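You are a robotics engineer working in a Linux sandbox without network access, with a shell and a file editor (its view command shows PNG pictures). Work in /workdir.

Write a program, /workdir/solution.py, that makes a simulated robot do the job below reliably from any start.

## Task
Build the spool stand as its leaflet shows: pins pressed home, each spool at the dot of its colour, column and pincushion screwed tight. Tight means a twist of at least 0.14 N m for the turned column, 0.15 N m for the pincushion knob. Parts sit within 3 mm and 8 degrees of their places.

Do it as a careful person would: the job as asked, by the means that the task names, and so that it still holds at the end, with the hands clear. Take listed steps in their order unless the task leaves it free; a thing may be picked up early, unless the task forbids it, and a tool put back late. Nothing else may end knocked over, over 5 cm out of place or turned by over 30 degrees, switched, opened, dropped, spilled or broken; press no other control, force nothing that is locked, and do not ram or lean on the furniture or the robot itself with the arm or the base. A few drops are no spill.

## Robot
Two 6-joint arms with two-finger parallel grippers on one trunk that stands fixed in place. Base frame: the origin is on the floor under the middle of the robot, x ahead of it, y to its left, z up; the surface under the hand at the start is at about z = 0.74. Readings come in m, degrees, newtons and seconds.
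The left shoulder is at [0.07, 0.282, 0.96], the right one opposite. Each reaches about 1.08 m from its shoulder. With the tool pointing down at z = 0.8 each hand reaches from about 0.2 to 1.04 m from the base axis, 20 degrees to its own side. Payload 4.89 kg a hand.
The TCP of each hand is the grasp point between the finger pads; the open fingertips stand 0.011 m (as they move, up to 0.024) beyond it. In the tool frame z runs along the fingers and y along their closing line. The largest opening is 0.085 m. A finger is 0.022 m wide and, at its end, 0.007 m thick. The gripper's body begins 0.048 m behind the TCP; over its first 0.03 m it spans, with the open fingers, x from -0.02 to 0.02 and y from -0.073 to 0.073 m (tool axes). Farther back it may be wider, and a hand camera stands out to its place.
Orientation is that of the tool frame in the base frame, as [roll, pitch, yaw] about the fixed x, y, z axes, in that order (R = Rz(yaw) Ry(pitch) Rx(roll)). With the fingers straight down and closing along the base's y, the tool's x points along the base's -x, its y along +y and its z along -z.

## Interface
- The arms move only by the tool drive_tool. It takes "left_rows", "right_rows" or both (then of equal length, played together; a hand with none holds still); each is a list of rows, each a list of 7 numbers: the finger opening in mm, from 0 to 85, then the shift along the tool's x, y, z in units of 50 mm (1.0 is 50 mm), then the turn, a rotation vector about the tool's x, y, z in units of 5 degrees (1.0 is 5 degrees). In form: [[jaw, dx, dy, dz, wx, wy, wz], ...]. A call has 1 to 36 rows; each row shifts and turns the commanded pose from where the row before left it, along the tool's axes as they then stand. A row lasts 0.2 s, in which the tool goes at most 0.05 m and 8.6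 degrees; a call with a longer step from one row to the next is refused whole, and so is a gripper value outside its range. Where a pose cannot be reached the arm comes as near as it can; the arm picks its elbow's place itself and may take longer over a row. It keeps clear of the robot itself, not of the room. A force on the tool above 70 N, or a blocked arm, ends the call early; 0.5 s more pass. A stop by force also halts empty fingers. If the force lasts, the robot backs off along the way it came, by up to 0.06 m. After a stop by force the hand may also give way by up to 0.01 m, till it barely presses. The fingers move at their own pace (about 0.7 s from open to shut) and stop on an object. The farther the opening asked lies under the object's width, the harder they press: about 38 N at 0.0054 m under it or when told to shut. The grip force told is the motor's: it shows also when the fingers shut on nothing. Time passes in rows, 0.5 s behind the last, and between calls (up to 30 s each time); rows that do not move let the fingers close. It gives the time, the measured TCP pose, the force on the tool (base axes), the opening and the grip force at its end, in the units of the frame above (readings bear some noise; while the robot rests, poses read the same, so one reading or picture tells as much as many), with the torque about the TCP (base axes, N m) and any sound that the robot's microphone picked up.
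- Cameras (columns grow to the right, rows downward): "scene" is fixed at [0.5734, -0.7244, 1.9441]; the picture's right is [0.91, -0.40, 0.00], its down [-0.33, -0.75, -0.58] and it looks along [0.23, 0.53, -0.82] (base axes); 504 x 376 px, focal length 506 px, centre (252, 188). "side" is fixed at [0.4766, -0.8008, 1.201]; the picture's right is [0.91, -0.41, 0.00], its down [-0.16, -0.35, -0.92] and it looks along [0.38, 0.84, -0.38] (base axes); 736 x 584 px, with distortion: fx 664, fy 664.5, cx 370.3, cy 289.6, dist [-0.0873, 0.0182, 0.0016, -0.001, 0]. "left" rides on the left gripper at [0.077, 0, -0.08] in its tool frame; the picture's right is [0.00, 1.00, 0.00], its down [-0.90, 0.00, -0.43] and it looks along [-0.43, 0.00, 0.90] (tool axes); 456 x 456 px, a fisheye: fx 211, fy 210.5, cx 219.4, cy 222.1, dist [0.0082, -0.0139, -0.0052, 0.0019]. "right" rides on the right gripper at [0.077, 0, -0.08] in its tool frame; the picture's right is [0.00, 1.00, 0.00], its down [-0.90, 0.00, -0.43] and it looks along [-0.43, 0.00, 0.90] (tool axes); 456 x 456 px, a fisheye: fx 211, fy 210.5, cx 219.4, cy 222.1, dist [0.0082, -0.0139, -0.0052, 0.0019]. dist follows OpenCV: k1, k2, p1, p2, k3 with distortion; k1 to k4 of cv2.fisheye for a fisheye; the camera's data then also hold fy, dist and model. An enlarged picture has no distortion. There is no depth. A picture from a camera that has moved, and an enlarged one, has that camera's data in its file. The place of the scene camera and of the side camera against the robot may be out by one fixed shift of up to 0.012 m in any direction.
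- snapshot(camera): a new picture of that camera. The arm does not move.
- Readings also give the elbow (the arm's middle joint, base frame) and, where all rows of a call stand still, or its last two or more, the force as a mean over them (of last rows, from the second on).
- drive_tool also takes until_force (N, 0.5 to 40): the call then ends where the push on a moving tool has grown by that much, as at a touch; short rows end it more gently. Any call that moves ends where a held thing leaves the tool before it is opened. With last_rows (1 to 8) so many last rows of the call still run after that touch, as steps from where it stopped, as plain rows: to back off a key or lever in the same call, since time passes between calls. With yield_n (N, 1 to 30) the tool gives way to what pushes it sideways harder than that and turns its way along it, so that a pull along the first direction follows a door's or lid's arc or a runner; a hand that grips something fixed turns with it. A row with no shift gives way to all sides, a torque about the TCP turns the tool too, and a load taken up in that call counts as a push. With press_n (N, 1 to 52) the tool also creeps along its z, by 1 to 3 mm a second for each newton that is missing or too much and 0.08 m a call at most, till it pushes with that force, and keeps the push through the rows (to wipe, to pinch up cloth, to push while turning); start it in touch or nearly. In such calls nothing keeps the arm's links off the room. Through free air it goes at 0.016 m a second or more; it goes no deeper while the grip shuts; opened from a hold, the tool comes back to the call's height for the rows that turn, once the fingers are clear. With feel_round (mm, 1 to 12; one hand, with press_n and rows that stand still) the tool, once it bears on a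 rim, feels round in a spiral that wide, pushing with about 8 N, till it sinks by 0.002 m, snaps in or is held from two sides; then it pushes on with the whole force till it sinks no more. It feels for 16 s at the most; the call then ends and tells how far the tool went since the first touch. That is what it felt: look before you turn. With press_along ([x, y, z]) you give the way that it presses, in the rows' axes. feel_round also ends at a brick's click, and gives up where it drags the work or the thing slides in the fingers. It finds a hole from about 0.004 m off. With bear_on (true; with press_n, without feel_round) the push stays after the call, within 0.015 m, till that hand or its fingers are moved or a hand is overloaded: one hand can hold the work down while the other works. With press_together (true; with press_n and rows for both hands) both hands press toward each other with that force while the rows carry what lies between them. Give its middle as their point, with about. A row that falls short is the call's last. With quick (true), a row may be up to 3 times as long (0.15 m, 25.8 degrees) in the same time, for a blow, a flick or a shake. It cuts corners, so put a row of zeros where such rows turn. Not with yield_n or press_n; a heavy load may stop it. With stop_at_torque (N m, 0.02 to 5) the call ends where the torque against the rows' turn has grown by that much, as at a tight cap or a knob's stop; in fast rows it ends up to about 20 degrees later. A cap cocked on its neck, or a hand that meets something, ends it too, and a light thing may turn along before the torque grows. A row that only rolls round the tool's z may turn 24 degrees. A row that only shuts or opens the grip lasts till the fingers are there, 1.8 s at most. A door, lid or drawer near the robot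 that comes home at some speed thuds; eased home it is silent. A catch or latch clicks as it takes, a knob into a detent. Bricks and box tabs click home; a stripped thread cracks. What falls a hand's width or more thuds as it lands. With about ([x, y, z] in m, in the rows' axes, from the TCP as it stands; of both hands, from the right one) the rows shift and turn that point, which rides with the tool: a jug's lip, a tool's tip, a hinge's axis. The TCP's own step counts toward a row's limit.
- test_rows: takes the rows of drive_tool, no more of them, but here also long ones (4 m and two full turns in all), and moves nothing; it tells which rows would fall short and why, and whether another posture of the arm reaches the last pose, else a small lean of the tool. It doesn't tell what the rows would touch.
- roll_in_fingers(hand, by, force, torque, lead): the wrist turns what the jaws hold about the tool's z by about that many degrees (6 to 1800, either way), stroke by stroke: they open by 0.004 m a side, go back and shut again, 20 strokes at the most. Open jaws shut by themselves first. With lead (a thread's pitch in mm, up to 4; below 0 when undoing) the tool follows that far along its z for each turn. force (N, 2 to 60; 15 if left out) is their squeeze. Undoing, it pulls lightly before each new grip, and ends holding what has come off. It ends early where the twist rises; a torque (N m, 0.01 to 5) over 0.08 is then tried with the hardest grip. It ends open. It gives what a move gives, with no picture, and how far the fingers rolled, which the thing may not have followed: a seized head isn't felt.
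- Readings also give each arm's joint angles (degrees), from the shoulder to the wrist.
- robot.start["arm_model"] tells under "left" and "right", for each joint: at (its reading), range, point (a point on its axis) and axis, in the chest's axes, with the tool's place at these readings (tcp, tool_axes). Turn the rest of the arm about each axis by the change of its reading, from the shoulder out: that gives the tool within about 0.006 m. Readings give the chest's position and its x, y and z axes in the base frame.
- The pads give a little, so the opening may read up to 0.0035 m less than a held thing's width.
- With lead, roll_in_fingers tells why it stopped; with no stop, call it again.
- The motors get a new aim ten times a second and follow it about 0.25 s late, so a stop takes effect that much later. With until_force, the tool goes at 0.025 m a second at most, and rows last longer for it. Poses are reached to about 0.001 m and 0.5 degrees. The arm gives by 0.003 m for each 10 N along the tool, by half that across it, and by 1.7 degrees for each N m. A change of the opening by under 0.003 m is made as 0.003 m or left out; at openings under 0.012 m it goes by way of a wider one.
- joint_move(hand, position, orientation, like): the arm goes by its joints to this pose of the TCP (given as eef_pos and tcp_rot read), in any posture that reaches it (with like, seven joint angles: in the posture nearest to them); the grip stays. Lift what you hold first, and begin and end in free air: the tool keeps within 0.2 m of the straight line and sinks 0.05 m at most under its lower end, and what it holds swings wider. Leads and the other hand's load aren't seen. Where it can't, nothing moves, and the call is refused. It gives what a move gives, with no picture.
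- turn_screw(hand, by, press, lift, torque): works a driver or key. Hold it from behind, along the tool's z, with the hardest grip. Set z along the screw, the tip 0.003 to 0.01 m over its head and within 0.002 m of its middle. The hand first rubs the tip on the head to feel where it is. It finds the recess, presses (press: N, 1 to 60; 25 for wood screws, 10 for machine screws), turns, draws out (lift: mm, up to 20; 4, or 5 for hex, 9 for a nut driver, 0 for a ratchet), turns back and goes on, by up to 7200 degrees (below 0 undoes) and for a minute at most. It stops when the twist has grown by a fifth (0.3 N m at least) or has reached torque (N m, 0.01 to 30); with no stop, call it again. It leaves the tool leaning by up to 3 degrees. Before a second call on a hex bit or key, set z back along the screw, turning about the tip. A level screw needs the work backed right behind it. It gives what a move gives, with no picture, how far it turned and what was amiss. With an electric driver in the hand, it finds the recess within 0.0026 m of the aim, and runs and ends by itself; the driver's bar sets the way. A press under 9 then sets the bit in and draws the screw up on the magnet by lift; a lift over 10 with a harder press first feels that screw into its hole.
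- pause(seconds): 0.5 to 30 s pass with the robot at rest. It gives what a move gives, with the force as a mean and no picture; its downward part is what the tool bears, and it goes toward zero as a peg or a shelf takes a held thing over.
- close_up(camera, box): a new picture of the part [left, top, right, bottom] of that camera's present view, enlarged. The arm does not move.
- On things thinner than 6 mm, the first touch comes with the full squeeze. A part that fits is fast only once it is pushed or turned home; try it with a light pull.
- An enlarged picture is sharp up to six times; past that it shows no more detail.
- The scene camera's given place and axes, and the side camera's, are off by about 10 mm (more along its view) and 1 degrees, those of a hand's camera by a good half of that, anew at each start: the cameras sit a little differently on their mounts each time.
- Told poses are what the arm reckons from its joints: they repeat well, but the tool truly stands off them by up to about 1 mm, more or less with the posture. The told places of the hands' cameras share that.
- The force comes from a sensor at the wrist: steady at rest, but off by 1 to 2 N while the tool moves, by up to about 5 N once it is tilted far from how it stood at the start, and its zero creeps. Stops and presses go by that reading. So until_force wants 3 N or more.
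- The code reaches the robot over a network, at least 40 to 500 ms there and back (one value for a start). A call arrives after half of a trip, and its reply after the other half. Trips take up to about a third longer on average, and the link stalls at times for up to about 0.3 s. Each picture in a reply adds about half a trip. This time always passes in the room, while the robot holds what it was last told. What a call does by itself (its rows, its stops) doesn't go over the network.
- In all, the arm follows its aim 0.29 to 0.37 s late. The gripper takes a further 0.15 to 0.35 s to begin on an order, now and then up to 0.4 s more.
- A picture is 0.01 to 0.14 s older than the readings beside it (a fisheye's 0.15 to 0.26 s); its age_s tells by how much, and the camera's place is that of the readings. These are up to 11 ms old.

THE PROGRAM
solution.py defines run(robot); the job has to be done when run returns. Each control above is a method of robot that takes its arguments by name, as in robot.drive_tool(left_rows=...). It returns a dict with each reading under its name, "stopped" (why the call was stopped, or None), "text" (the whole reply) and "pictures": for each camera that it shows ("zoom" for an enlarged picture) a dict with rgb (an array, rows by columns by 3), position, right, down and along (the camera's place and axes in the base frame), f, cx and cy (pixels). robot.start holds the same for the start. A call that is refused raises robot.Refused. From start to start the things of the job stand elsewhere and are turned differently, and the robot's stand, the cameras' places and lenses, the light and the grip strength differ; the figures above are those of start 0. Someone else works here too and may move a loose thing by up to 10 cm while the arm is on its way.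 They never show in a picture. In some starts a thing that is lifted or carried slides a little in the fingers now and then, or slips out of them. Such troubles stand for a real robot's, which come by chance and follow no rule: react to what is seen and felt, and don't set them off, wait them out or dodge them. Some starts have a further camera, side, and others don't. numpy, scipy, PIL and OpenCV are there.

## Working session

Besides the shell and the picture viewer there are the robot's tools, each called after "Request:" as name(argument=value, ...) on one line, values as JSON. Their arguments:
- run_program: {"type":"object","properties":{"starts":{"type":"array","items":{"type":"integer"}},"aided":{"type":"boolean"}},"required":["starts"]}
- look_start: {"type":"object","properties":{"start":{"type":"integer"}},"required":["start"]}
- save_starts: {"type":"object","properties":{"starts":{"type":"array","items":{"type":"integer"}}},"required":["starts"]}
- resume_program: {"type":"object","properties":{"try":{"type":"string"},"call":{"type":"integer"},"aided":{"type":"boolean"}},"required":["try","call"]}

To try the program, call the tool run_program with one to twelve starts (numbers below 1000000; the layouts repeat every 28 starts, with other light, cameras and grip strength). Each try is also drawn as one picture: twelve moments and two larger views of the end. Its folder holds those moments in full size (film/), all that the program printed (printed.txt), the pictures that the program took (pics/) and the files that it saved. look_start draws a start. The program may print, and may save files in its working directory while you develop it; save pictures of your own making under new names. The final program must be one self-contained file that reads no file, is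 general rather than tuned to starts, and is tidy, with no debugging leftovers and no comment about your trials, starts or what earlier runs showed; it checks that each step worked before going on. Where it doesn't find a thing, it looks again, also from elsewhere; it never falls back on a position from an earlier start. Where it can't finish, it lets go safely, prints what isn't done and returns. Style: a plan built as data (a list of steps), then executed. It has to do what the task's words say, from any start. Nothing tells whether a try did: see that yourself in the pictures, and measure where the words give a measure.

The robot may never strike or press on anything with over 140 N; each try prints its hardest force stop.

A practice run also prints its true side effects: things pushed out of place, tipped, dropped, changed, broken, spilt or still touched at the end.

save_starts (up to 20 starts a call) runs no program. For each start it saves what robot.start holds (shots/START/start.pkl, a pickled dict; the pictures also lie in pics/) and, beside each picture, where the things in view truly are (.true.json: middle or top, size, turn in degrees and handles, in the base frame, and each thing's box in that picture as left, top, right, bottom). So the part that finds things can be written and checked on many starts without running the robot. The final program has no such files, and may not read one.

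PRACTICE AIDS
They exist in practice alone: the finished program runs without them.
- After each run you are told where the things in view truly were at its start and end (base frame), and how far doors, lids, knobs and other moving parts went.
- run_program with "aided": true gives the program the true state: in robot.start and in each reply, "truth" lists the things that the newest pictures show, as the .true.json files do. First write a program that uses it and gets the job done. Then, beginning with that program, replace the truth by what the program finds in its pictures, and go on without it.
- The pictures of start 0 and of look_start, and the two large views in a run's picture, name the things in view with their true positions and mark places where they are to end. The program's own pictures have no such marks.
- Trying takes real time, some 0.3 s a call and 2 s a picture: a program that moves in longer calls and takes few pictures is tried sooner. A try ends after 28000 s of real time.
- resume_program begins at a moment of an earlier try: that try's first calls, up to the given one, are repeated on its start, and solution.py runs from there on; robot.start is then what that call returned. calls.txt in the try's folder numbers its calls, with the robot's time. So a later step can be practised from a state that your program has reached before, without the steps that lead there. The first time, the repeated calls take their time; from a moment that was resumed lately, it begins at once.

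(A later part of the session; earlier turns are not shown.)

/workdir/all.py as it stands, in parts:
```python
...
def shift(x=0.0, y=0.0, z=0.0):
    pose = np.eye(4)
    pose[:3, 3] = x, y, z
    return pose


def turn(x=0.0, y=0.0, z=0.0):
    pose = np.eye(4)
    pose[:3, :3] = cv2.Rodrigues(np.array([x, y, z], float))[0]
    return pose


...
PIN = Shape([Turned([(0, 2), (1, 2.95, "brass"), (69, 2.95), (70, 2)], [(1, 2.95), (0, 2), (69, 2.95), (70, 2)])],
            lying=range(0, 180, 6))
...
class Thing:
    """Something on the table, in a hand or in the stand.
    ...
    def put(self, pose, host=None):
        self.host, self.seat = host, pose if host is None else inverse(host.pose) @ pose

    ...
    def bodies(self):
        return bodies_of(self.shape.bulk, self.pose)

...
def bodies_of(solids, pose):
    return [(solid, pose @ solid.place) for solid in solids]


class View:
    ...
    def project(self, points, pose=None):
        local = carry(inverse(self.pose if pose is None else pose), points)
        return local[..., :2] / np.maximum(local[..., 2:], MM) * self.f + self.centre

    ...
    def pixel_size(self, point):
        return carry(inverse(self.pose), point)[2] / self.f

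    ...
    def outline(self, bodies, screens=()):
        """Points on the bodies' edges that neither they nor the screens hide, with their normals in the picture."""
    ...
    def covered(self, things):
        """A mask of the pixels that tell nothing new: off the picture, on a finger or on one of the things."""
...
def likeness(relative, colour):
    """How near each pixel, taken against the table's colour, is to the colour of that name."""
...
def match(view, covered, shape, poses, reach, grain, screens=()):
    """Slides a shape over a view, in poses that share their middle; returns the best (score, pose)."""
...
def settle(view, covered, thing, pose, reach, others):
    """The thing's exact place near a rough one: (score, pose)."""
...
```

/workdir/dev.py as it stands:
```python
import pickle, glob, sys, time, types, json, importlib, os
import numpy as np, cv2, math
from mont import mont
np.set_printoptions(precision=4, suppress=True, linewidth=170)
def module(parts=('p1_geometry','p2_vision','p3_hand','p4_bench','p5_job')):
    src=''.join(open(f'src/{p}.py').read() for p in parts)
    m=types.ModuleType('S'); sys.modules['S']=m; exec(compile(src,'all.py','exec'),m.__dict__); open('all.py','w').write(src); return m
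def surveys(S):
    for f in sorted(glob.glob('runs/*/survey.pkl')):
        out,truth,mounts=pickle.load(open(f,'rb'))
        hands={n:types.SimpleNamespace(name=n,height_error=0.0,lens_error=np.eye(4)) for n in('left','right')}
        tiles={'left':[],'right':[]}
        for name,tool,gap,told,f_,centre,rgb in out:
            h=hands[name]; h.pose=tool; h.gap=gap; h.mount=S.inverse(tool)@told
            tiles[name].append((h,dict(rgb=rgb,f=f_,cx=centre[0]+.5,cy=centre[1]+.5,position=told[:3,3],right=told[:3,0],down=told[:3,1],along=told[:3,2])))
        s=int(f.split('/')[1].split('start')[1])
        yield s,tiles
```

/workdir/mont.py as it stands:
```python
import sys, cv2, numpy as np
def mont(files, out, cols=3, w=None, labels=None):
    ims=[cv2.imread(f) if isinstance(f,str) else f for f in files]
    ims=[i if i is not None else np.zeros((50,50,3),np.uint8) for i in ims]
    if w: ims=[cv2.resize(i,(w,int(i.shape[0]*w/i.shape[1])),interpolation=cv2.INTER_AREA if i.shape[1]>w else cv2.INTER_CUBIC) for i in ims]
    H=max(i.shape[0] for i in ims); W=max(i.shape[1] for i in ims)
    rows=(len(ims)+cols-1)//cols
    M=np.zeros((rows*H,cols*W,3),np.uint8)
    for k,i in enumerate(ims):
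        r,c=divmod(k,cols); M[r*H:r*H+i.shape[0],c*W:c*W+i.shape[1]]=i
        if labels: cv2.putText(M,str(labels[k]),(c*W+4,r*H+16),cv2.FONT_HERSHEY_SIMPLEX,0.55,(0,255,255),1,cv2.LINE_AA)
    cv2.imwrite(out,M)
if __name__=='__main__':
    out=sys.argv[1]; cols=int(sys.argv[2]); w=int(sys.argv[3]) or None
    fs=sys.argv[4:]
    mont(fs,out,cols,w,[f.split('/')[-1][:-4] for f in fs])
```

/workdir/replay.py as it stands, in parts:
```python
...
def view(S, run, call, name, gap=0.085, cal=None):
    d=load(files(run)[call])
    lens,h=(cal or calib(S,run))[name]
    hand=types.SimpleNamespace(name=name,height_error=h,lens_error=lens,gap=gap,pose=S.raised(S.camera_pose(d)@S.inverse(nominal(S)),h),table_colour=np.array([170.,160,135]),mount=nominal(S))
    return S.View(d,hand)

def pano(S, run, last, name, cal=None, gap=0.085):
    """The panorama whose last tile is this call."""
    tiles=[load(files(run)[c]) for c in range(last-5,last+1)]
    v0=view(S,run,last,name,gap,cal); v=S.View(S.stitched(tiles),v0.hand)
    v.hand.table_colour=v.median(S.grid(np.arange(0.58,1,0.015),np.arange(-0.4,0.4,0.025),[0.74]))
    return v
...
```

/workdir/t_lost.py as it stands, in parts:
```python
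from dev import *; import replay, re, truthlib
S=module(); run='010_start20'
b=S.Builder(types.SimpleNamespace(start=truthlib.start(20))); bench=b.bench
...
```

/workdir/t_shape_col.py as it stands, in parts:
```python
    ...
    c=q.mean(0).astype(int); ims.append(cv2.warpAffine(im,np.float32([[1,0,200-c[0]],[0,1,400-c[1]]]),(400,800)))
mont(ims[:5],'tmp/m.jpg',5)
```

```bash
cd /workdir && cat >> replay.py <<'EOF'
def draw(S, v, bodies, screens=(), k=2, gain=1.3, colour=(255,255,0), im=None):
    if im is None: im=cv2.resize(np.clip(v.rgb*gain,0,255).astype(np.uint8)[:,:,::-1],None,fx=k,fy=k,interpolation=cv2.INTER_CUBIC)
    p,_=v.outline(bodies,[*screens,*v.fingers])
    for x,y in np.round((v.project(p)+.5)*k-.5).astype(int):
        if 0<=x<im.shape[1] and 0<=y<im.shape[0]: im[y:y+2,x:x+2]=colour
    return im
EOF
cat > t_pin.py <<'EOF'
from dev import *; import replay, re, truthlib
S=module(); run='010_start20'
tc=replay.pano(S,run,569,'left').hand.table_colour
rack=S.Thing('rack',S.RACK); rack.put(S.shift(.8085,.3948,.74)@S.turn(z=math.radians(4.5)))
ims=[]
for call,mid in((199,(815,315)),(334,(811,355)),(461,(808,395)),(420,(814,315))):
    v=replay.view(S,run,call,'left',0.024); v.hand.table_colour=tc
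    p=S.Thing('pin',S.PIN); p.put(S.shift(mid[0]/1000,mid[1]/1000,.746),rack)
    s0,p0=S.match(v,v.covered([]),S.PIN,[p.pose],0.005,S.PIN.grain,rack.bodies())
    sc,pose=S.settle(v,v.covered([]),p,p.pose,0.005,[rack]); print(call,s0,p0[:3,3]*1000,sc,pose[:3,3]*1000,S.PIN.grain,v.pixel_size(p.middle))
    im=replay.draw(S,v,S.bodies_of(S.PIN.solids,pose),rack.bodies())
    lk=(S.likeness(v.smooth/tc,'brass')*255).astype(np.uint8); lk=cv2.resize(np.dstack([lk]*3),None,fx=2,fy=2)
    ims+=[im[250:750,330:580],lk[250:750,330:580]]
mont(ims,'tmp/m.jpg',8)
EOF
python t_pin.py; cat tmp/dry1.txt
```

```text
199 0.5343191623687744 [813.1641 314.9482 746.    ] 0.4348674714565277 [813.2842 315.2997 745.786 ] 0.0012520391530684361 0.0002525675421235755
334 0.46275460720062256 [813.6299 359.9307 746.    ] 0.46293458342552185 [813.6057 359.1025 745.9163] 0.0012520391530684361 0.0002526762803345012
461 0.4543902575969696 [810.6492 399.9269 746.    ] 0.42789921164512634 [810.1547 398.3961 745.953 ] 0.0012520391530684361 0.0002524323883563233
420 0.5408921241760254 [811.4017 313.5695 746.    ] 0.4935283958911896 [811.8894 314.2987 745.7892] 0.0012520391530684361 0.00025242189685722354
24 27s colL-45/45->(0.61,0.15) colL pinL-15/-15 pinL-15/-15 pinL-15/-15 pinL-15/-15 pinL-15/-15 redR-15/-15 yelR greR-15/-15 bluR-15/-15 pinR-15/-15 decL TROUBLE no free way for the arm
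20 29s slideL0(0.64,0.13) colL pinL-15/-15 pinL-15/-15 pinL-15/-15 pinL-15/-15 pinL-15/-15 redL-15/-15 yelL-15/-15 greL-15/-15 bluL-15/-15 pinR-15/-15 decL-15/-15 knoL bobL-15/-15 bobL-15/-15 thiR
```

View /workdir/tmp/m.jpg

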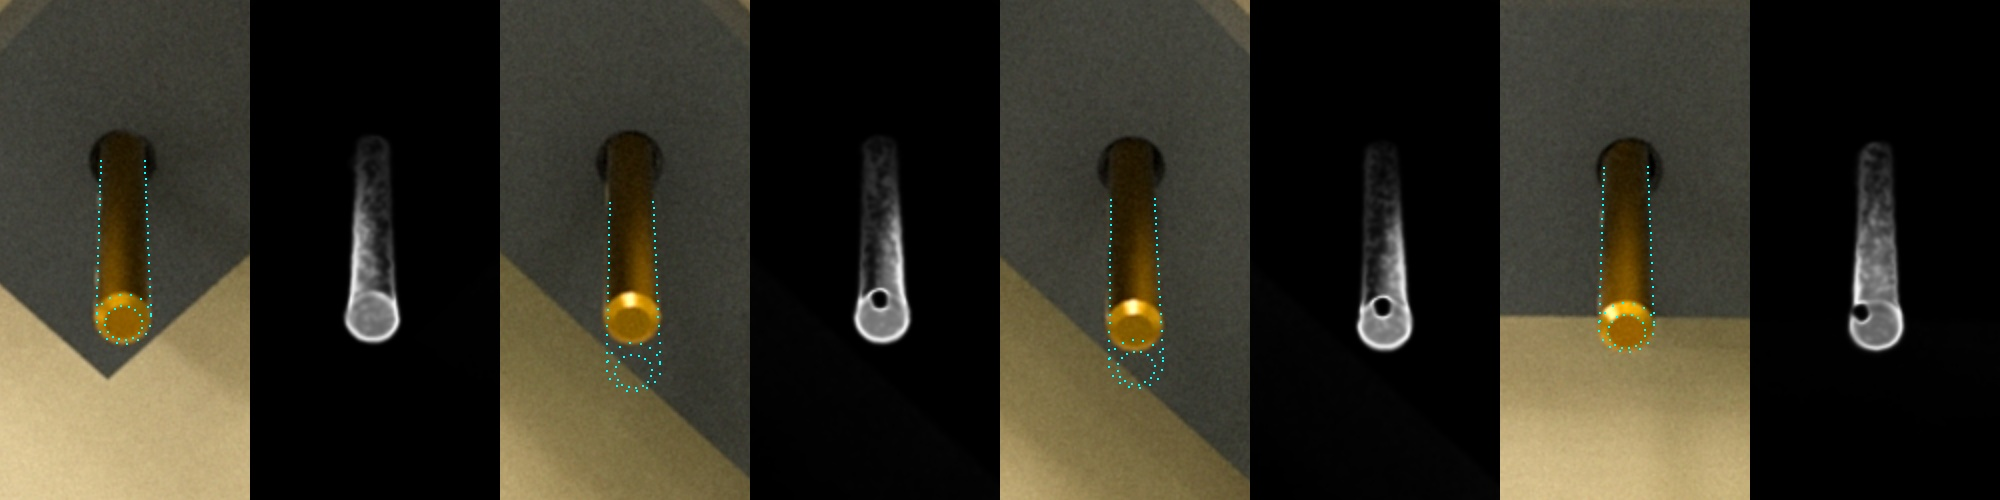

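```bash
cd /workdir && wc -l src/*.py && cat src/p1_geometry.py
```

```text
  112 src/devlog.py
  391 src/p1_geometry.py
  272 src/p2_vision.py
  196 src/p3_hand.py
  165 src/p4_bench.py
  499 src/p5_job.py
 1635 total
"""Builds the spool stand of the leaflet.

Every part is a solid model that is fitted to the edges in the hand cameras' pictures: on the
table before it is taken, in the fingers before it is put in, and in its place afterwards.
Lengths are in metres and angles in radians, except in the tables of shapes (mm) and where a
name says otherwise. A pose is a 4 x 4 matrix; a part's origin is the middle of its foot.
"""
import itertools
import math
from dataclasses import dataclass, replace

import cv2
import numpy as np
from scipy.optimize import least_squares
from scipy.spatial import cKDTree
from scipy.spatial.transform import Rotation

MM = 0.001
DEG = math.pi / 180
UP = np.array([0.0, 0.0, 1.0])
TABLE = 0.74


class Trouble(Exception):
    """An attempt did not work; it may be tried again after a fresh look."""


# ---------------------------------------------------------------- poses

def shift(x=0.0, y=0.0, z=0.0):
    pose = np.eye(4)
    pose[:3, 3] = x, y, z
    return pose


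def turn(x=0.0, y=0.0, z=0.0):
    pose = np.eye(4)
    pose[:3, :3] = cv2.Rodrigues(np.array([x, y, z], float))[0]
    return pose


def frame(axes, origin):
    pose = shift(*origin)
    pose[:3, :3] = axes
    return pose


def inverse(pose):
    return frame(pose[:3, :3].T, -pose[:3, :3].T @ pose[:3, 3])


def carry(pose, points):
    return np.asarray(points) @ pose[:3, :3].T + pose[:3, 3]


def rotation_between(a, b):
    """The rotation vector from pose a to pose b, in a's axes."""
    return Rotation.from_matrix(a[:3, :3].T @ b[:3, :3]).as_rotvec()


def distance(a, b):
    return float(np.linalg.norm(a[:3, 3] - b[:3, 3]))


def blend(a, b, share):
    pose = a @ turn(*(share * rotation_between(a, b)))
    pose[:3, 3] = a[:3, 3] + share * (b[:3, 3] - a[:3, 3])
    return pose


def raised(pose, height):
    return shift(z=height) @ pose


def heading(vector):
    return math.atan2(vector[1], vector[0])


def wrapped(angle):
    return (angle + math.pi) % (2 * math.pi) - math.pi


def unit(vectors):
    return vectors / (np.linalg.norm(vectors, axis=-1, keepdims=True) + 1e-12)


def circle(count):
    angles = (np.arange(count) + 0.5) * 2 * math.pi / count
    return np.stack([np.cos(angles), np.sin(angles), 0 * angles], axis=1)


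def hand_axes(azimuth, tilt):
    """Tool axes with the camera toward the azimuth; a tilt above zero raises the camera."""
    return turn(z=azimuth) @ turn(y=-tilt) @ turn(x=math.pi)


# ---------------------------------------------------------------- the arms

SHOULDER = np.array([0.06, 0.42, 0.96])
UPPER_ARM, FOREARM, WRIST_ASIDE, WRIST_AHEAD, WRIST_TO_TCP = 0.425, 0.392, 0.134, 0.100, 0.242
ROLL_LIMIT = 170 * DEG


def shoulder(side):
    return SHOULDER * [1, side, 1]


def arm_plane(pan):
    return np.array([math.cos(pan), math.sin(pan), 0.0]), np.array([-math.sin(pan), math.cos(pan), 0.0])


def joints_for(side, tool, spare=5 * MM):
    """Pan, upper arm, forearm and wrist link from upright, sideways lean and roll; or None."""
    x, z = tool[:3, 0], tool[:3, 2]
    wrist = tool[:3, 3] - WRIST_TO_TCP * z - shoulder(side)
    span = math.hypot(wrist[0], wrist[1])
    if span < 0.25:
        return None
    pan = heading(wrist) + side * math.asin(WRIST_ASIDE / span)
    ahead, across = arm_plane(pan)
    lean = math.asin(np.clip(z @ across, -1, 1))
    pitch = math.atan2(z @ ahead, -z[2])
    link = ahead * math.cos(pitch) + UP * math.sin(pitch)
    out, up = (wrist - WRIST_AHEAD * link) @ ahead, (wrist - WRIST_AHEAD * link)[2]
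    reach = math.hypot(out, up)
    if not 0.3 < reach < UPPER_ARM + FOREARM - spare or abs(lean) > 62 * DEG or abs(pitch) > 80 * DEG:
        return None
    bend = math.acos((reach ** 2 - UPPER_ARM ** 2 - FOREARM ** 2) / (2 * UPPER_ARM * FOREARM))
    upper = math.atan2(out, up) - math.atan2(FOREARM * math.sin(bend), UPPER_ARM + FOREARM * math.cos(bend))
    roll = math.atan2(tool[:3, 1] @ -link, x @ -link)
    if abs(roll) > ROLL_LIMIT + 6 * DEG - 1000 * spare * DEG or upper + bend + pitch < 40 * DEG:
        return None
    return np.array([pan, upper, upper + bend, pitch, lean, roll])


def arm_at(side, joints):
    """The tool's pose, and the arm's links as (start, end, radius)."""
    pan, upper, fore, pitch, lean, roll = joints
    ahead, across = arm_plane(pan)
    inward = -side * across
    elbow = shoulder(side) + UPPER_ARM * (ahead * math.sin(upper) + UP * math.cos(upper))
    knuckle = elbow + FOREARM * (ahead * math.sin(fore) + UP * math.cos(fore))
    link = ahead * math.cos(pitch) + UP * math.sin(pitch)
    wrist = knuckle + WRIST_ASIDE * inward + WRIST_AHEAD * link
    z = math.cos(lean) * (ahead * math.sin(pitch) - UP * math.cos(pitch)) + math.sin(lean) * across
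    axes = np.column_stack([-link, np.cross(link, z), z])
    tool = frame(axes, wrist + WRIST_TO_TCP * z) @ turn(z=-roll)
    links = [(shoulder(side) + 0.138 * inward, elbow + 0.138 * inward, 0.07),
             (elbow, knuckle, 0.055),
             (knuckle - 0.02 * inward, knuckle + WRIST_ASIDE * inward, 0.05),
             (wrist - (WRIST_AHEAD + 0.02) * link, wrist, 0.05),
             (wrist - 0.02 * z, wrist + 0.085 * z, 0.047)]
    return tool, links


# ---------------------------------------------------------------- the gripper

PAD_HALF_WIDTH = 11 * MM
WIDEST = 85 * MM


def fingertip(gap):
    """How far the fingertips stand beyond the TCP at this opening."""
    return 24.2 * MM - 57.15 * MM + math.sqrt((57.15 * MM) ** 2 - (gap / 2 - 5.3 * MM) ** 2)


def gripper_boxes(gap):
    """The gripper as boxes in the tool frame: (box, low or high corner, xyz)."""
    y, tip = gap / 2 / MM, fingertip(gap) / MM
    finger = [((-11, y, tip - 38), (11, y + 7, tip)),
              ((-8, y + 7, tip - 40), (8, y + 13, tip - 6)),
              ((-20, y, -50), (20, y + 22, tip - 38)),
              ((-15, y + 20, -50), (15, y + 31, tip - 44))]
    other = [((a[0], -b[1], a[2]), (b[0], -a[1], b[2])) for a, b in finger]
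    wide = max(58, y + 31)
    body = [((-20, -wide, -100), (20, wide, -48)),
            ((-37, -37, -160), (37, 37, -99)),
            ((-55, -18, -126), (-20, 18, -83)),
            ((30, -8, -130), (72, 8, -98)),
            ((64, -15, -118), (102, 15, -78))]
    return np.array(finger + other + body) * MM


# ---------------------------------------------------------------- solids

class Turned:
    """A solid of revolution about z.

    outline holds (z, radius, colour from there up); rings are the circles (z, radius) that
    show as edges; bore holds (z, radius) of a hole; face is the colour of the top.
    """

    def __init__(self, outline, rings, bore=((0, 0),), face=None, place=np.eye(4)):
        self.z, self.r = np.array([row[:2] for row in outline], float).T * MM
        self.colours = [row[2] if len(row) > 2 else None for row in outline]
        self.rings = np.array(rings, float).reshape(-1, 2) * MM
        self.bore = np.array(bore, float).T * MM
        self.face, self.place = face, place
        self.middle = np.array([0, 0, (self.z[0] + self.z[-1]) / 2])
        self.radius = math.hypot(self.r.max(), (self.z[-1] - self.z[0]) / 2)

    def holds(self, points, skin=0.25 * MM):
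        r, z = np.hypot(points[..., 0], points[..., 1]), points[..., 2]
        hole = np.interp(z, *self.bore)
        return ((z > self.z[0] + skin) & (z < self.z[-1] - skin)
                & (r < np.interp(z, self.z, self.r) - skin) & ((r > hole + skin) | (hole == 0)))

    def edges(self, eye):
        """Points on the rings and on the silhouette as seen from the eye, with their tangents."""
        points, tangents = [np.zeros((0, 3))], [np.zeros((0, 3))]
        for z, r in self.rings:
            spokes = circle(int(np.clip(r / MM * 4, 16, 80)))
            points.append(spokes * r + UP * z)
            tangents.append(np.cross(UP, spokes))
        for z0, z1, r0, r1 in zip(self.z, self.z[1:], self.r, self.r[1:]):
            if z1 - z0 < 0.5 * MM:
                continue
            count = int(np.clip((z1 - z0) / (0.8 * MM), 1, 30))
            z = z0 + (np.arange(count) + 0.5) / count * (z1 - z0)
            r, slope = np.interp(z, self.z, self.r), (r1 - r0) / (z1 - z0)
            grazing = (r + slope * (eye[2] - z)) / max(math.hypot(eye[0], eye[1]), 1e-6)
            z, r, grazing = (a[np.abs(grazing) < 1] for a in (z, r, grazing))
            for sign in (1, -1):
                angle = heading(eye) + sign * np.arccos(grazing)
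                spokes = np.stack([np.cos(angle), np.sin(angle), 0 * angle], axis=1)
                points.append(spokes * r[:, None] + UP * z[:, None])
                tangents.append(unit(np.cross(spokes - UP * slope, eye - points[-1])))
        return np.concatenate(points), np.concatenate(tangents)

    def surface(self, step):
        """Patches of the surface as (points, normals, colour)."""
        profile = list(zip(self.z, self.r)) + [(self.z[-1], self.bore[1, -1])]
        for (z0, r0), (z1, r1), colour in zip(profile, profile[1:], self.colours[:-1] + [self.face]):
            length = math.hypot(z1 - z0, r1 - r0)
            count = max(1, round(length / step))
            for share in (np.arange(count) + 0.5) / count if length > 0 else ():
                r = r0 + share * (r1 - r0)
                spokes = circle(max(8, int(2 * math.pi * r / step)))
                yield (spokes * r + UP * (z0 + share * (z1 - z0)),
                       (spokes * (z1 - z0) + UP * (r0 - r1)) / length, colour)

    def corners(self, step):
        return np.concatenate([circle(max(8, int(2 * math.pi * r / step))) * r + UP * z
                               for z, r in zip(self.z, self.r)])


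class Block:
    """A box between two corners, in the frame place."""

    def __init__(self, low, high, colour=None, place=np.eye(4)):
        self.low, self.high = np.array(low) * MM, np.array(high) * MM
        self.colour, self.place = colour, place
        self.middle = (self.low + self.high) / 2
        self.radius = np.linalg.norm(self.high - self.low) / 2

    def holds(self, points, skin=0.25 * MM):
        return ((points > self.low + skin) & (points < self.high - skin)).all(axis=-1)

    def lattice(self, step, flat):
        """Points all over the box, with each axis in flat held at its two ends."""
        ticks = [np.array([a, b]) if axis in flat else
                 a + (b - a) * (np.arange(n := max(1, round((b - a) / step))) + 0.5) / n
                 for axis, (a, b) in enumerate(zip(self.low, self.high))]
        return np.stack(np.meshgrid(*ticks), axis=-1).reshape(-1, 3)

    def edges(self, eye):
        lines = [self.lattice(self.radius / 25, {0, 1, 2} - {axis}) for axis in range(3)]
        return np.concatenate(lines), np.repeat(np.eye(3), [len(line) for line in lines], axis=0)

    def surface(self, step):
        for axis in range(3):
            points = self.lattice(step, {axis})
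            yield points, np.sign(points - self.middle) * np.eye(3)[axis], self.colour

    def corners(self, step):
        return np.concatenate([self.lattice(step, {0, 1, 2} - {axis}) for axis in range(3)])


class Shape:
    """The solids of one kind of thing.

    standing and lying are the headings in which it is looked for; a keyed shape is round but
    for its marks; bulk is a solid that counts for collisions but is not looked at.
    """

    def __init__(self, solids, standing=(0,), lying=(), keyed=False, bulk=()):
        self.solids, self.keyed, self.bulk = solids, keyed, solids + list(bulk)
        self.middle = carry(solids[0].place, solids[0].middle)
        step = min(15 * MM, 4 * MM + max(solid.radius for solid in self.bulk) / 22)
        self.cloud = np.concatenate([carry(solid.place, points) for solid in self.bulk for points in
                                     [solid.corners(step)] + [patch[0] for patch in solid.surface(step)]])
        self.height = self.cloud[:, 2].max()
        self.radius = np.hypot(self.cloud[:, 0], self.cloud[:, 1]).max()
        self.extent = np.linalg.norm(self.cloud - self.middle, axis=1).max()
        self.grain = np.clip(self.extent / 28, 0.7 * MM, 3.5 * MM)
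        on_its_side = shift(z=self.radius) @ turn(y=math.pi / 2) @ shift(*-self.middle)
        self.rests = [[turn(z=degrees * DEG) @ pose for degrees in headings] for pose, headings in
                      ((shift(*-self.middle[:2]), standing), (on_its_side, lying)) if headings]
        patches = [(carry(solid.place, points), normals @ solid.place[:3, :3].T, colour)
                   for solid in solids for points, normals, colour in solid.surface(solid.radius / 6) if colour]
        self.paint = {colour: tuple(np.concatenate([patch[k] for patch in patches if patch[2] == colour])
                                    for k in (0, 1))
                      for colour in dict.fromkeys(patch[2] for patch in patches)}


def around(radius, degrees, height=0.0):
    return turn(z=degrees * DEG) @ shift(radius * MM, 0, height * MM)


def reel(colour, radius, core, flange, height, bore, face):
    return Shape([Turned(
        [(0, radius), (flange, radius), (flange + 0.01, core, colour), (height - flange - 0.01, core),
         (height - flange, radius), (height, radius)],
        [(0, radius), (flange + 0.1, core), (height - flange, radius), (height, radius), (height, bore + 1),
         (height - 1, bore)],
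        bore=[(0, bore + 1), (1, bore), (height - 1, bore), (height, bore + 1)], face=face)], lying=range(0, 180, 20))


# The x axis of the base points at its red dot, that of the deck at its thimble post.
DOT_DEGREES = {"red": 0, "yellow": 72, "green": 144, "blue": 216, "pink": 288}

BASE = Shape(
    [Turned([(0, 83.3, "walnut"), (22.4, 83.3), (24, 82)], [(0.5, 83.3), (22.4, 83.3)], face="walnut"),
     Turned([(24, 3.95), (36, 3.95), (37, 3)], [(37, 3)])]
    + [Turned([(24, 5.25), (24.1, 5.25)], [(24.1, 5.25)], face=colour, place=around(75.9, degrees))
       for colour, degrees in DOT_DEGREES.items()], keyed=True)
COLUMN = Shape([Turned(
    [(0, 15.8, "cherry"), (16, 15.8), (20, 12.9, "cherry"), (104, 12.9), (108, 15.8, "cherry"), (115.5, 15.8),
     (115.51, 5.9, "cherry"), (139.5, 5.9), (140.5, 4.9), (140.51, 3.85), (151.2, 3.85), (152, 3)],
    [(0, 15.8), (115.5, 15.8), (139.5, 5.9), (140.52, 3.85), (152, 3)])], lying=range(0, 360, 12))
PIN = Shape([Turned([(0, 2), (1, 2.95, "brass"), (69, 2.95), (70, 2)], [(1, 2.95), (0, 2), (69, 2.95), (70, 2)])],
            lying=range(0, 180, 6))
DECK = Shape(
    [Turned([(0, 57.8), (5.8, 57.8), (7.8, 55.8, "maple"), (7.81, 15), (25.8, 15)],
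            [(5.8, 57.8), (7.8, 55.8), (7.9, 15), (25.8, 15), (25.8, 6.3)], bore=[(0, 6.3)], face="maple"),
     Turned([(7.8, 6, "cherry"), (22, 6), (23.7, 4.5)], [(7.9, 6), (23.7, 4.5)], face="cherry", place=around(43, 0))]
    + [Turned([(7.8, 2.5), (20, 2.5), (22.8, 1.1)], [(7.9, 2.5), (22.8, 1.1)], place=around(43, degrees))
       for degrees in (120, 240)], keyed=True)
KNOB = Shape([Turned(
    [(0, 14), (4.7, 14), (4.71, 23.85, "cherry"), (17.8, 23.85)]
    + [(17.81 + 19.7 * math.sin(a * DEG), 23.3 * math.cos(a * DEG), "crimson") for a in range(0, 90, 5)],
    [(4.71, 23.85), (17.8, 23.85)])])
SPOOLS = {colour: reel(colour, 15.95, 14.65, 4.1, 49.6, 3.5, "white") for colour in DOT_DEGREES}
BOBBIN = reel("purple", 10.3, 9.55, 0.9, 11.5, 3.05, None)
THIMBLE = Shape([Turned([(0, 9.95), (3.5, 9.25, "steel"), (18.8, 8.4, "steel"), (22.3, 5.95)],
                        [(0, 9.95), (22.3, 5.95)], face="steel")])
RACK = Shape([Block((-22, -105, 0), (22, 105, 26), "slate")], standing=range(0, 180, 9))
RACK_SLOTS = [shift(0, y * MM, 6 * MM) for y in (-80, -40, 0, 40, 80)]
LEANING = turn(y=30 * DEG)
LEAFLET = Shape(
    [Turned([(0, 34.5), (0.3, 34.5)], [(0.3, 34.5), (0.3, 23)], bore=[(0, 23)], face="walnut",
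            place=LEANING @ shift(0, -136 * MM, 48 * MM) @ turn(y=-90 * DEG)),
     Block((0, -212.5, 0), (1, 212.5, 98), "white", LEANING)],
    standing=range(-30, 31, 4), bulk=[Block((0, -212.5, 98), (3, 212.5, 303), None, LEANING)])


class Thing:
    """Something on the table, in a hand or in the stand.

    seat is its pose on its host, or in the room if it has none, and None till it has been seen.
    """

    def __init__(self, name, shape):
        self.name, self.shape = name, shape
        self.host, self.seat, self.fast = None, None, False

    @property
    def pose(self):
        if self.host is None:
            return self.seat
        return None if self.host.pose is None else self.host.pose @ self.seat

    @property
    def middle(self):
        return carry(self.pose, self.shape.middle)

    @property
    def loose(self):
        return self.host is None or isinstance(self.host, Thing) and self.host.shape is RACK

    def put(self, pose, host=None):
        self.host, self.seat = host, pose if host is None else inverse(host.pose) @ pose

    def rides_on(self, other):
        return self.host is other or isinstance(self.host, Thing) and self.host.rides_on(other)

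    def bodies(self):
        return bodies_of(self.shape.bulk, self.pose)

    def has_heading(self, pose):
        return self.shape.keyed or len(self.shape.rests[0]) > 1 or abs(pose[2, 2]) < 0.7
```

```bash
cd /workdir && cat src/p2_vision.py
```

```text
# ---------------------------------------------------------------- pictures

# Each colour against the table's: its share of red and of blue, and the logarithm of its brightness.
COLOURS = {
    "red": (0.74, 0.05, -1.0), "yellow": (0.49, 0.10, -0.4), "green": (0.307, 0.205, -0.85),
    "blue": (0.17, 0.53, -0.65), "pink": (0.40, 0.325, -0.2), "purple": (0.335, 0.41, -1.0),
    "crimson": (0.57, 0.22, -0.95), "brass": (0.52, 0.09, -1.1), "cherry": (0.55, 0.10, -0.75),
    "maple": (0.425, 0.22, -0.33), "walnut": (0.50, 0.18, -1.04), "slate": (0.30, 0.367, -0.93),
    "white": (0.314, 0.359, 0.15), "steel": (0.329, 0.343, -0.05)}
DIRECTIONS = 8
BLIND = np.float32(0.3)
RAY_SHARES = np.linspace(0.02, 1, 40) ** 1.6


def camera_pose(picture):
    axes = np.column_stack([picture["right"], picture["down"], picture["along"]])
    return frame(Rotation.from_matrix(axes).as_matrix(), picture["position"])


def stitched(tiles, f=800.0):
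    """One picture out of enlarged pictures that were taken from the same place."""
    windows = np.array([(np.array([[0, 0], tile["rgb"].shape[1::-1]]) - [tile["cx"], tile["cy"]]) / tile["f"]
                        for tile in tiles])
    centre = -windows[:, 0].min(axis=0) * f
    size = tuple(int(value) for value in windows[:, 1].max(axis=0) * f + centre)
    total = 0
    for tile, window in zip(tiles, windows):
        ramps = [np.minimum(np.arange(n), np.arange(n)[::-1]) for n in tile["rgb"].shape[:2]]
        weight = np.outer(*ramps)[..., None].astype(np.float32)
        scale = f / tile["f"]
        warp = np.column_stack([np.eye(2) * scale, window[0] * f + centre + (scale - 1) / 2])
        total = total + cv2.warpAffine(np.dstack([tile["rgb"] * weight, weight]), warp, size)
    rgb = (total[..., :3] / np.maximum(total[..., 3:], 0.01)).round().astype(np.uint8)
    return dict(tiles[0], rgb=rgb, f=f, cx=centre[0], cy=centre[1])


def bodies_of(solids, pose):
    return [(solid, pose @ solid.place) for solid in solids]


class View:
    """An enlarged picture of a hand camera, with the fingers as they stood in it."""

    def __init__(self, picture, hand):
        self.hand, self.rgb, self.f = hand, picture["rgb"].astype(np.float32), picture["f"]
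        self.centre = np.array([picture["cx"], picture["cy"]]) - 0.5
        self.size = np.array(self.rgb.shape[1::-1])
        self.told = raised(hand.pose, -hand.height_error) @ hand.mount
        self.fingers = [(Block(low / MM - 1, high / MM + 1), hand.pose) for low, high in gripper_boxes(hand.gap)[:9]]
        self.filled = cv2.erode((self.rgb.sum(axis=2) > 0).astype(np.uint8), np.ones((9, 9))) > 0
        self.smooth = cv2.GaussianBlur(self.rgb, (0, 0), 1.0)

    @property
    def pose(self):
        return raised(self.told, self.hand.height_error) @ self.hand.lens_error

    def project(self, points, pose=None):
        local = carry(inverse(self.pose if pose is None else pose), points)
        return local[..., :2] / np.maximum(local[..., 2:], MM) * self.f + self.centre

    def on_level(self, pixel, height):
        """Where the ray through a pixel comes to this height."""
        pose = self.pose
        ray = pose[:3, :3] @ np.append((pixel - self.centre) / self.f, 1)
        return pose[:3, 3] + ray * (height - pose[2, 3]) / ray[2]

    def pixel_size(self, point):
        return carry(inverse(self.pose), point)[2] / self.f

    def within(self, points):
        pixels = self.project(points)
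        inside = ((pixels > 3) & (pixels < self.size - 4)).all(axis=1)
        inside[inside] = self.filled[tuple(pixels[inside].astype(int).T[::-1])]
        return inside

    def median(self, points):
        """The middling colour at these points."""
        return np.median(self.smooth[tuple(self.project(points[self.within(points)]).astype(int).T[::-1])], axis=0)

    def unhidden(self, points, bodies):
        """Which of the points lie behind none of the bodies."""
        rays = unit(self.pose[:3, 3] - points)
        seen = np.ones(len(points), bool)
        for solid, pose in bodies:
            offsets = carry(pose, solid.middle) - points
            along = (offsets * rays).sum(axis=1)
            half = np.sqrt(np.maximum(solid.radius ** 2 - (offsets ** 2).sum(axis=1) + along ** 2, 0))
            near = seen & (half > 0) & (along + half > 0)
            if near.any():
                first = np.maximum(along - half, 0)[near, None]
                steps = first + ((along + half)[near, None] - first) * RAY_SHARES
                samples = points[near, None] + rays[near, None] * steps[..., None]
                seen[near] = ~solid.holds(carry(inverse(pose), samples)).any(axis=1)
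        return seen

    def outline(self, bodies, screens=()):
        """Points on the bodies' edges that neither they nor the screens hide, with their normals in the picture."""
        edges = [(pose, *solid.edges(carry(inverse(pose), self.pose[:3, 3]))) for solid, pose in bodies]
        points = np.concatenate([carry(pose, points) for pose, points, _ in edges])
        tangents = np.concatenate([tangents @ pose[:3, :3].T for pose, _, tangents in edges])
        seen = self.unhidden(points, [*bodies, *screens])
        points, tangents = points[seen], tangents[seen]
        along = unit(self.project(points + 0.1 * MM * tangents) - self.project(points))
        return points, along[:, ::-1] * [-1, 1]

    def painted(self, shape, pose, screens):
        """For each colour of the shape, the points of it that face the camera."""
        patches = {}
        for colour, (points, normals) in shape.paint.items():
            points = carry(pose, points)
            points = points[((normals @ pose[:3, :3].T) * unit(self.pose[:3, 3] - points)).sum(axis=1) > 0.3]
            points = points[::len(points) // 60 + 1]
            points = points[self.unhidden(points, [*bodies_of(shape.solids, pose), *screens])]
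            if len(points) > 3:
                patches[colour] = points
        return patches

    def nearest_edges(self, pixels, normals, reach):
        """How far along each normal the nearest clear edge lies, and its contrast to a pixel."""
        steps = np.arange(-reach, reach + 0.01, 0.25)
        profiles = 0
        for aside in (-2, 0, 2):
            places = (pixels + aside * normals[:, ::-1] * [1, -1])[:, None] + normals[:, None] * steps[:, None]
            profiles = profiles + cv2.remap(self.smooth, places.astype(np.float32), None, cv2.INTER_CUBIC) / 3
        slopes = cv2.GaussianBlur(np.linalg.norm(np.gradient(profiles, 0.25, axis=1), axis=2), (7, 1), 1.5)
        peaks = np.zeros_like(slopes)
        peaks[:, 1:-1] = slopes[:, 1:-1] * ((slopes[:, 1:-1] >= slopes[:, 2:]) & (slopes[:, 1:-1] > slopes[:, :-2]))
        best = np.argmax(np.sqrt(peaks) * np.exp(-0.5 * (steps / (0.6 * reach)) ** 2), axis=1)
        return steps[best], peaks[np.arange(len(best)), best]

    def covered(self, things):
        """A mask of the pixels that tell nothing new: off the picture, on a finger or on one of the things."""
        mask = (~self.filled).astype(np.uint8)
        for solid, pose in self.fingers + [body for thing in things for body in thing.bodies()]:
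            points = carry(pose, solid.corners(solid.radius / 3))
            if carry(inverse(self.pose), points)[:, 2].min() > 10 * MM:
                cv2.fillConvexPoly(mask, cv2.convexHull(self.project(points).round().astype(np.int32)), 1)
        return cv2.dilate(mask, np.ones((7, 7)))


def edge_maps(rgb):
    """For each direction, how clear an edge lies across it at each pixel."""
    light = cv2.GaussianBlur(np.log(rgb + 25), (0, 0), 0.9)
    dx, dy = cv2.Sobel(light, -1, 1, 0) / 8, cv2.Sobel(light, -1, 0, 1) / 8
    xx, xy, yy = (dx * dx).mean(axis=2), (dx * dy).mean(axis=2), (dy * dy).mean(axis=2)
    energy = xx + yy + 1e-9
    clear = energy / (energy + 0.008 ** 2)
    return [clear * np.square(np.square((c * c * xx + 2 * c * s * xy + s * s * yy) / energy))
            for c, s in ((math.cos(a), math.sin(a)) for a in np.arange(DIRECTIONS) * math.pi / DIRECTIONS)]


def likeness(relative, colour):
    """How near each pixel, taken against the table's colour, is to the colour of that name."""
    red, blue, light = COLOURS[colour]
    total = relative.sum(axis=-1) + 1e-3
    play = 0.015 + 0.22 * math.hypot(red - 1 / 3, blue - 1 / 3)
    apart = ((relative[..., 0] / total - red) ** 2 + (relative[..., 2] / total - blue) ** 2) / play ** 2
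    return np.exp(-0.5 * (apart + ((np.log(total / 3) - light) / (0.25 + 0.3 * abs(light))) ** 2))


def match(view, covered, shape, poses, reach, grain, screens=()):
    """Slides a shape over a view, in poses that share their middle; returns the best (score, pose)."""
    middle = carry(poses[0], shape.middle)
    size = view.pixel_size(middle)
    if size <= 0 or not view.within(middle + reach * circle(8)).any():
        return 0.0, poses[0]
    scale = max(1.0, grain / size)
    slack = math.ceil(reach / size / scale)
    half = slack + math.ceil(1.7 * shape.extent / size / scale)
    full = round((2 * half + 1) * scale)
    corner = (view.project(middle) - full / 2).round()
    rgb, blind = (cv2.resize(cv2.warpAffine(image, np.column_stack([np.eye(2), -corner]), (full, full),
                                            borderMode=cv2.BORDER_REPLICATE),
                             (2 * half + 1,) * 2, interpolation=cv2.INTER_AREA) for image in (view.rgb, covered))
    tints = {colour: np.where(blind, BLIND, likeness(rgb / view.hand.table_colour, colour)) for colour in shape.paint}
    if tints and min(cv2.blur(tints[colour], (3, 3)).max() for colour in list(tints)[:1]) < 0.5:
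        return 0.0, poses[0]
    edges = [np.where(blind, BLIND, layer) for layer in edge_maps(rgb)]

    def cells(points):
        pixels = (view.project(points) - corner + 0.5) * (2 * half + 1) / full
        return np.clip(pixels.astype(int), slack, 2 * half - slack)

    def slid(layers, places):
        return sum(layer[y - slack:y + slack + 1, x - slack:x + slack + 1]
                   for layer, (x, y) in zip(layers, places)) / len(places)

    best = 0.0, poses[0]
    for pose in poses:
        points, normals = view.outline(bodies_of(shape.solids, pose), screens)
        if len(points) == 0:
            continue
        spaced = np.unique(cells(points) // 2, axis=0, return_index=True)[1]
        directions = np.round(np.arctan2(normals[spaced, 1], normals[spaced, 0]) / math.pi * DIRECTIONS).astype(int)
        scores = slid([edges[k % DIRECTIONS] for k in directions], cells(points[spaced]))
        patches = [slid(itertools.repeat(tints[colour]), cells(spots))
                   for colour, spots in view.painted(shape, pose, screens).items()]
        if patches:
            scores = scores ** 0.6 * (0.5 * patches[0] + 0.5 * np.mean(patches, axis=0)) ** 0.4
        if scores.max() > best[0]:
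            offset = (np.array(np.unravel_index(scores.argmax(), scores.shape))[::-1] - slack) * scale
            best = float(scores.max()), shift(*(view.on_level(view.project(middle) + offset, middle[2]) - middle)) @ pose
    return best


def refine(view, bodies, others, pivot, spread, reach=6.0):
    """Fits bodies that move as one to the edges of a view.

    spread tells how far they may shift along and turn about the pivot's axes. Returns the motion
    and the share of their outline that then lies on an edge.
    """
    def motion(change):
        return pivot @ shift(*(change * spread)[:3]) @ turn(*(change * spread)[3:]) @ inverse(pivot)

    change, share = np.zeros(6), 0.0
    noise = max(0.5, 0.12 * MM / view.pixel_size(bodies[0][1][:3, 3]))
    for span in np.geomspace(reach, 2.0 + noise, 6).tolist() + [2.0 + noise] * 2:
        moved = motion(change)
        points, normals = view.outline([(solid, moved @ pose) for solid, pose in bodies])
        seen = view.within(points) & view.unhidden(points, others + view.fingers)
        if seen.sum() < max(12, 0.12 * len(seen)):
            return np.eye(4), 0.0
        points, normals, pixels = points[seen], normals[seen], view.project(points[seen])
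        offsets, contrast = view.nearest_edges(pixels, normals, span)
        slopes = np.column_stack([
            ((view.project(carry(motion(change + nudge) @ inverse(moved), points)) - pixels) * normals).sum(axis=1)
            for nudge in 0.01 * np.eye(6)]) / 0.01
        step = np.zeros(6)
        for _ in range(5):
            weights = contrast / (contrast + 4) / (1 + ((offsets - slopes @ step) / (span / 3)) ** 2)
            weighted = slopes.T * weights * 40 / len(weights) / noise ** 2
            step = np.linalg.solve(weighted @ slopes + np.eye(6), weighted @ offsets - change)
        change = change + step
        share = float(np.mean((np.abs(offsets) < 2 * noise) & (contrast > 1.2)))
    return motion(change), share


ON_TABLE = np.array([5 * MM, 5 * MM, 0.5 * MM, 0, 0, 5 * DEG])


def settle(view, covered, thing, pose, reach, others):
    """The thing's exact place near a rough one: (score, pose)."""
    shape, screens = thing.shape, thing.host.bodies() if thing.host else []
    score, pose = match(view, covered, shape, [pose], reach, shape.grain, screens)
    if shape.keyed:
        turns = [pose @ turn(z=degrees * DEG) for degrees in range(0, 360, 5)]
        score, pose = match(view, covered, shape, turns, 1.5 * shape.grain, 1.2 * MM, screens)
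    middle = carry(pose, shape.middle)
    spread = ON_TABLE if thing.has_heading(pose) else ON_TABLE * [1, 1, 1, 0, 0, 0]
    motion, _ = refine(view, bodies_of(shape.solids, pose), [body for other in others for body in other.bodies()],
                       shift(*middle), spread, max(5.0, 2.5 * shape.grain / view.pixel_size(middle)))
    return match(view, covered, shape, [motion @ pose], 0.0, shape.grain / 1.5, screens)[0], motion @ pose


def search(views, thing, others, spots, reach):
    """Looks for a thing, standing or lying, round each of the spots; returns the best (score, pose).

    Of two likely places, the one that a second view bears out is taken.
    """
    shape, masks, rough, ranked = thing.shape, {view: view.covered(others) for view in views}, [], [(0.0, 0.0, None)]
    for view, rest, spot in itertools.product(views, shape.rests, spots):
        score, pose = match(view, masks[view], shape, [shift(*spot) @ pose for pose in rest], reach, 1.3 * shape.grain)
        if score > BLIND:
            rough.append((score, pose, view))
    for _, pose, view in sorted(rough, key=lambda entry: -entry[0])[:6]:
        score, pose = settle(view, masks[view], thing, pose, 10 * MM + shape.grain, others)
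        backing = [match(second, masks[second], shape, [pose], 20 * MM, shape.grain)[0]
                   for second in views if second is not view]
        ranked.append((score + max([BLIND] + backing), score, pose))
    return max(ranked, key=lambda entry: entry[0])[1:]
```

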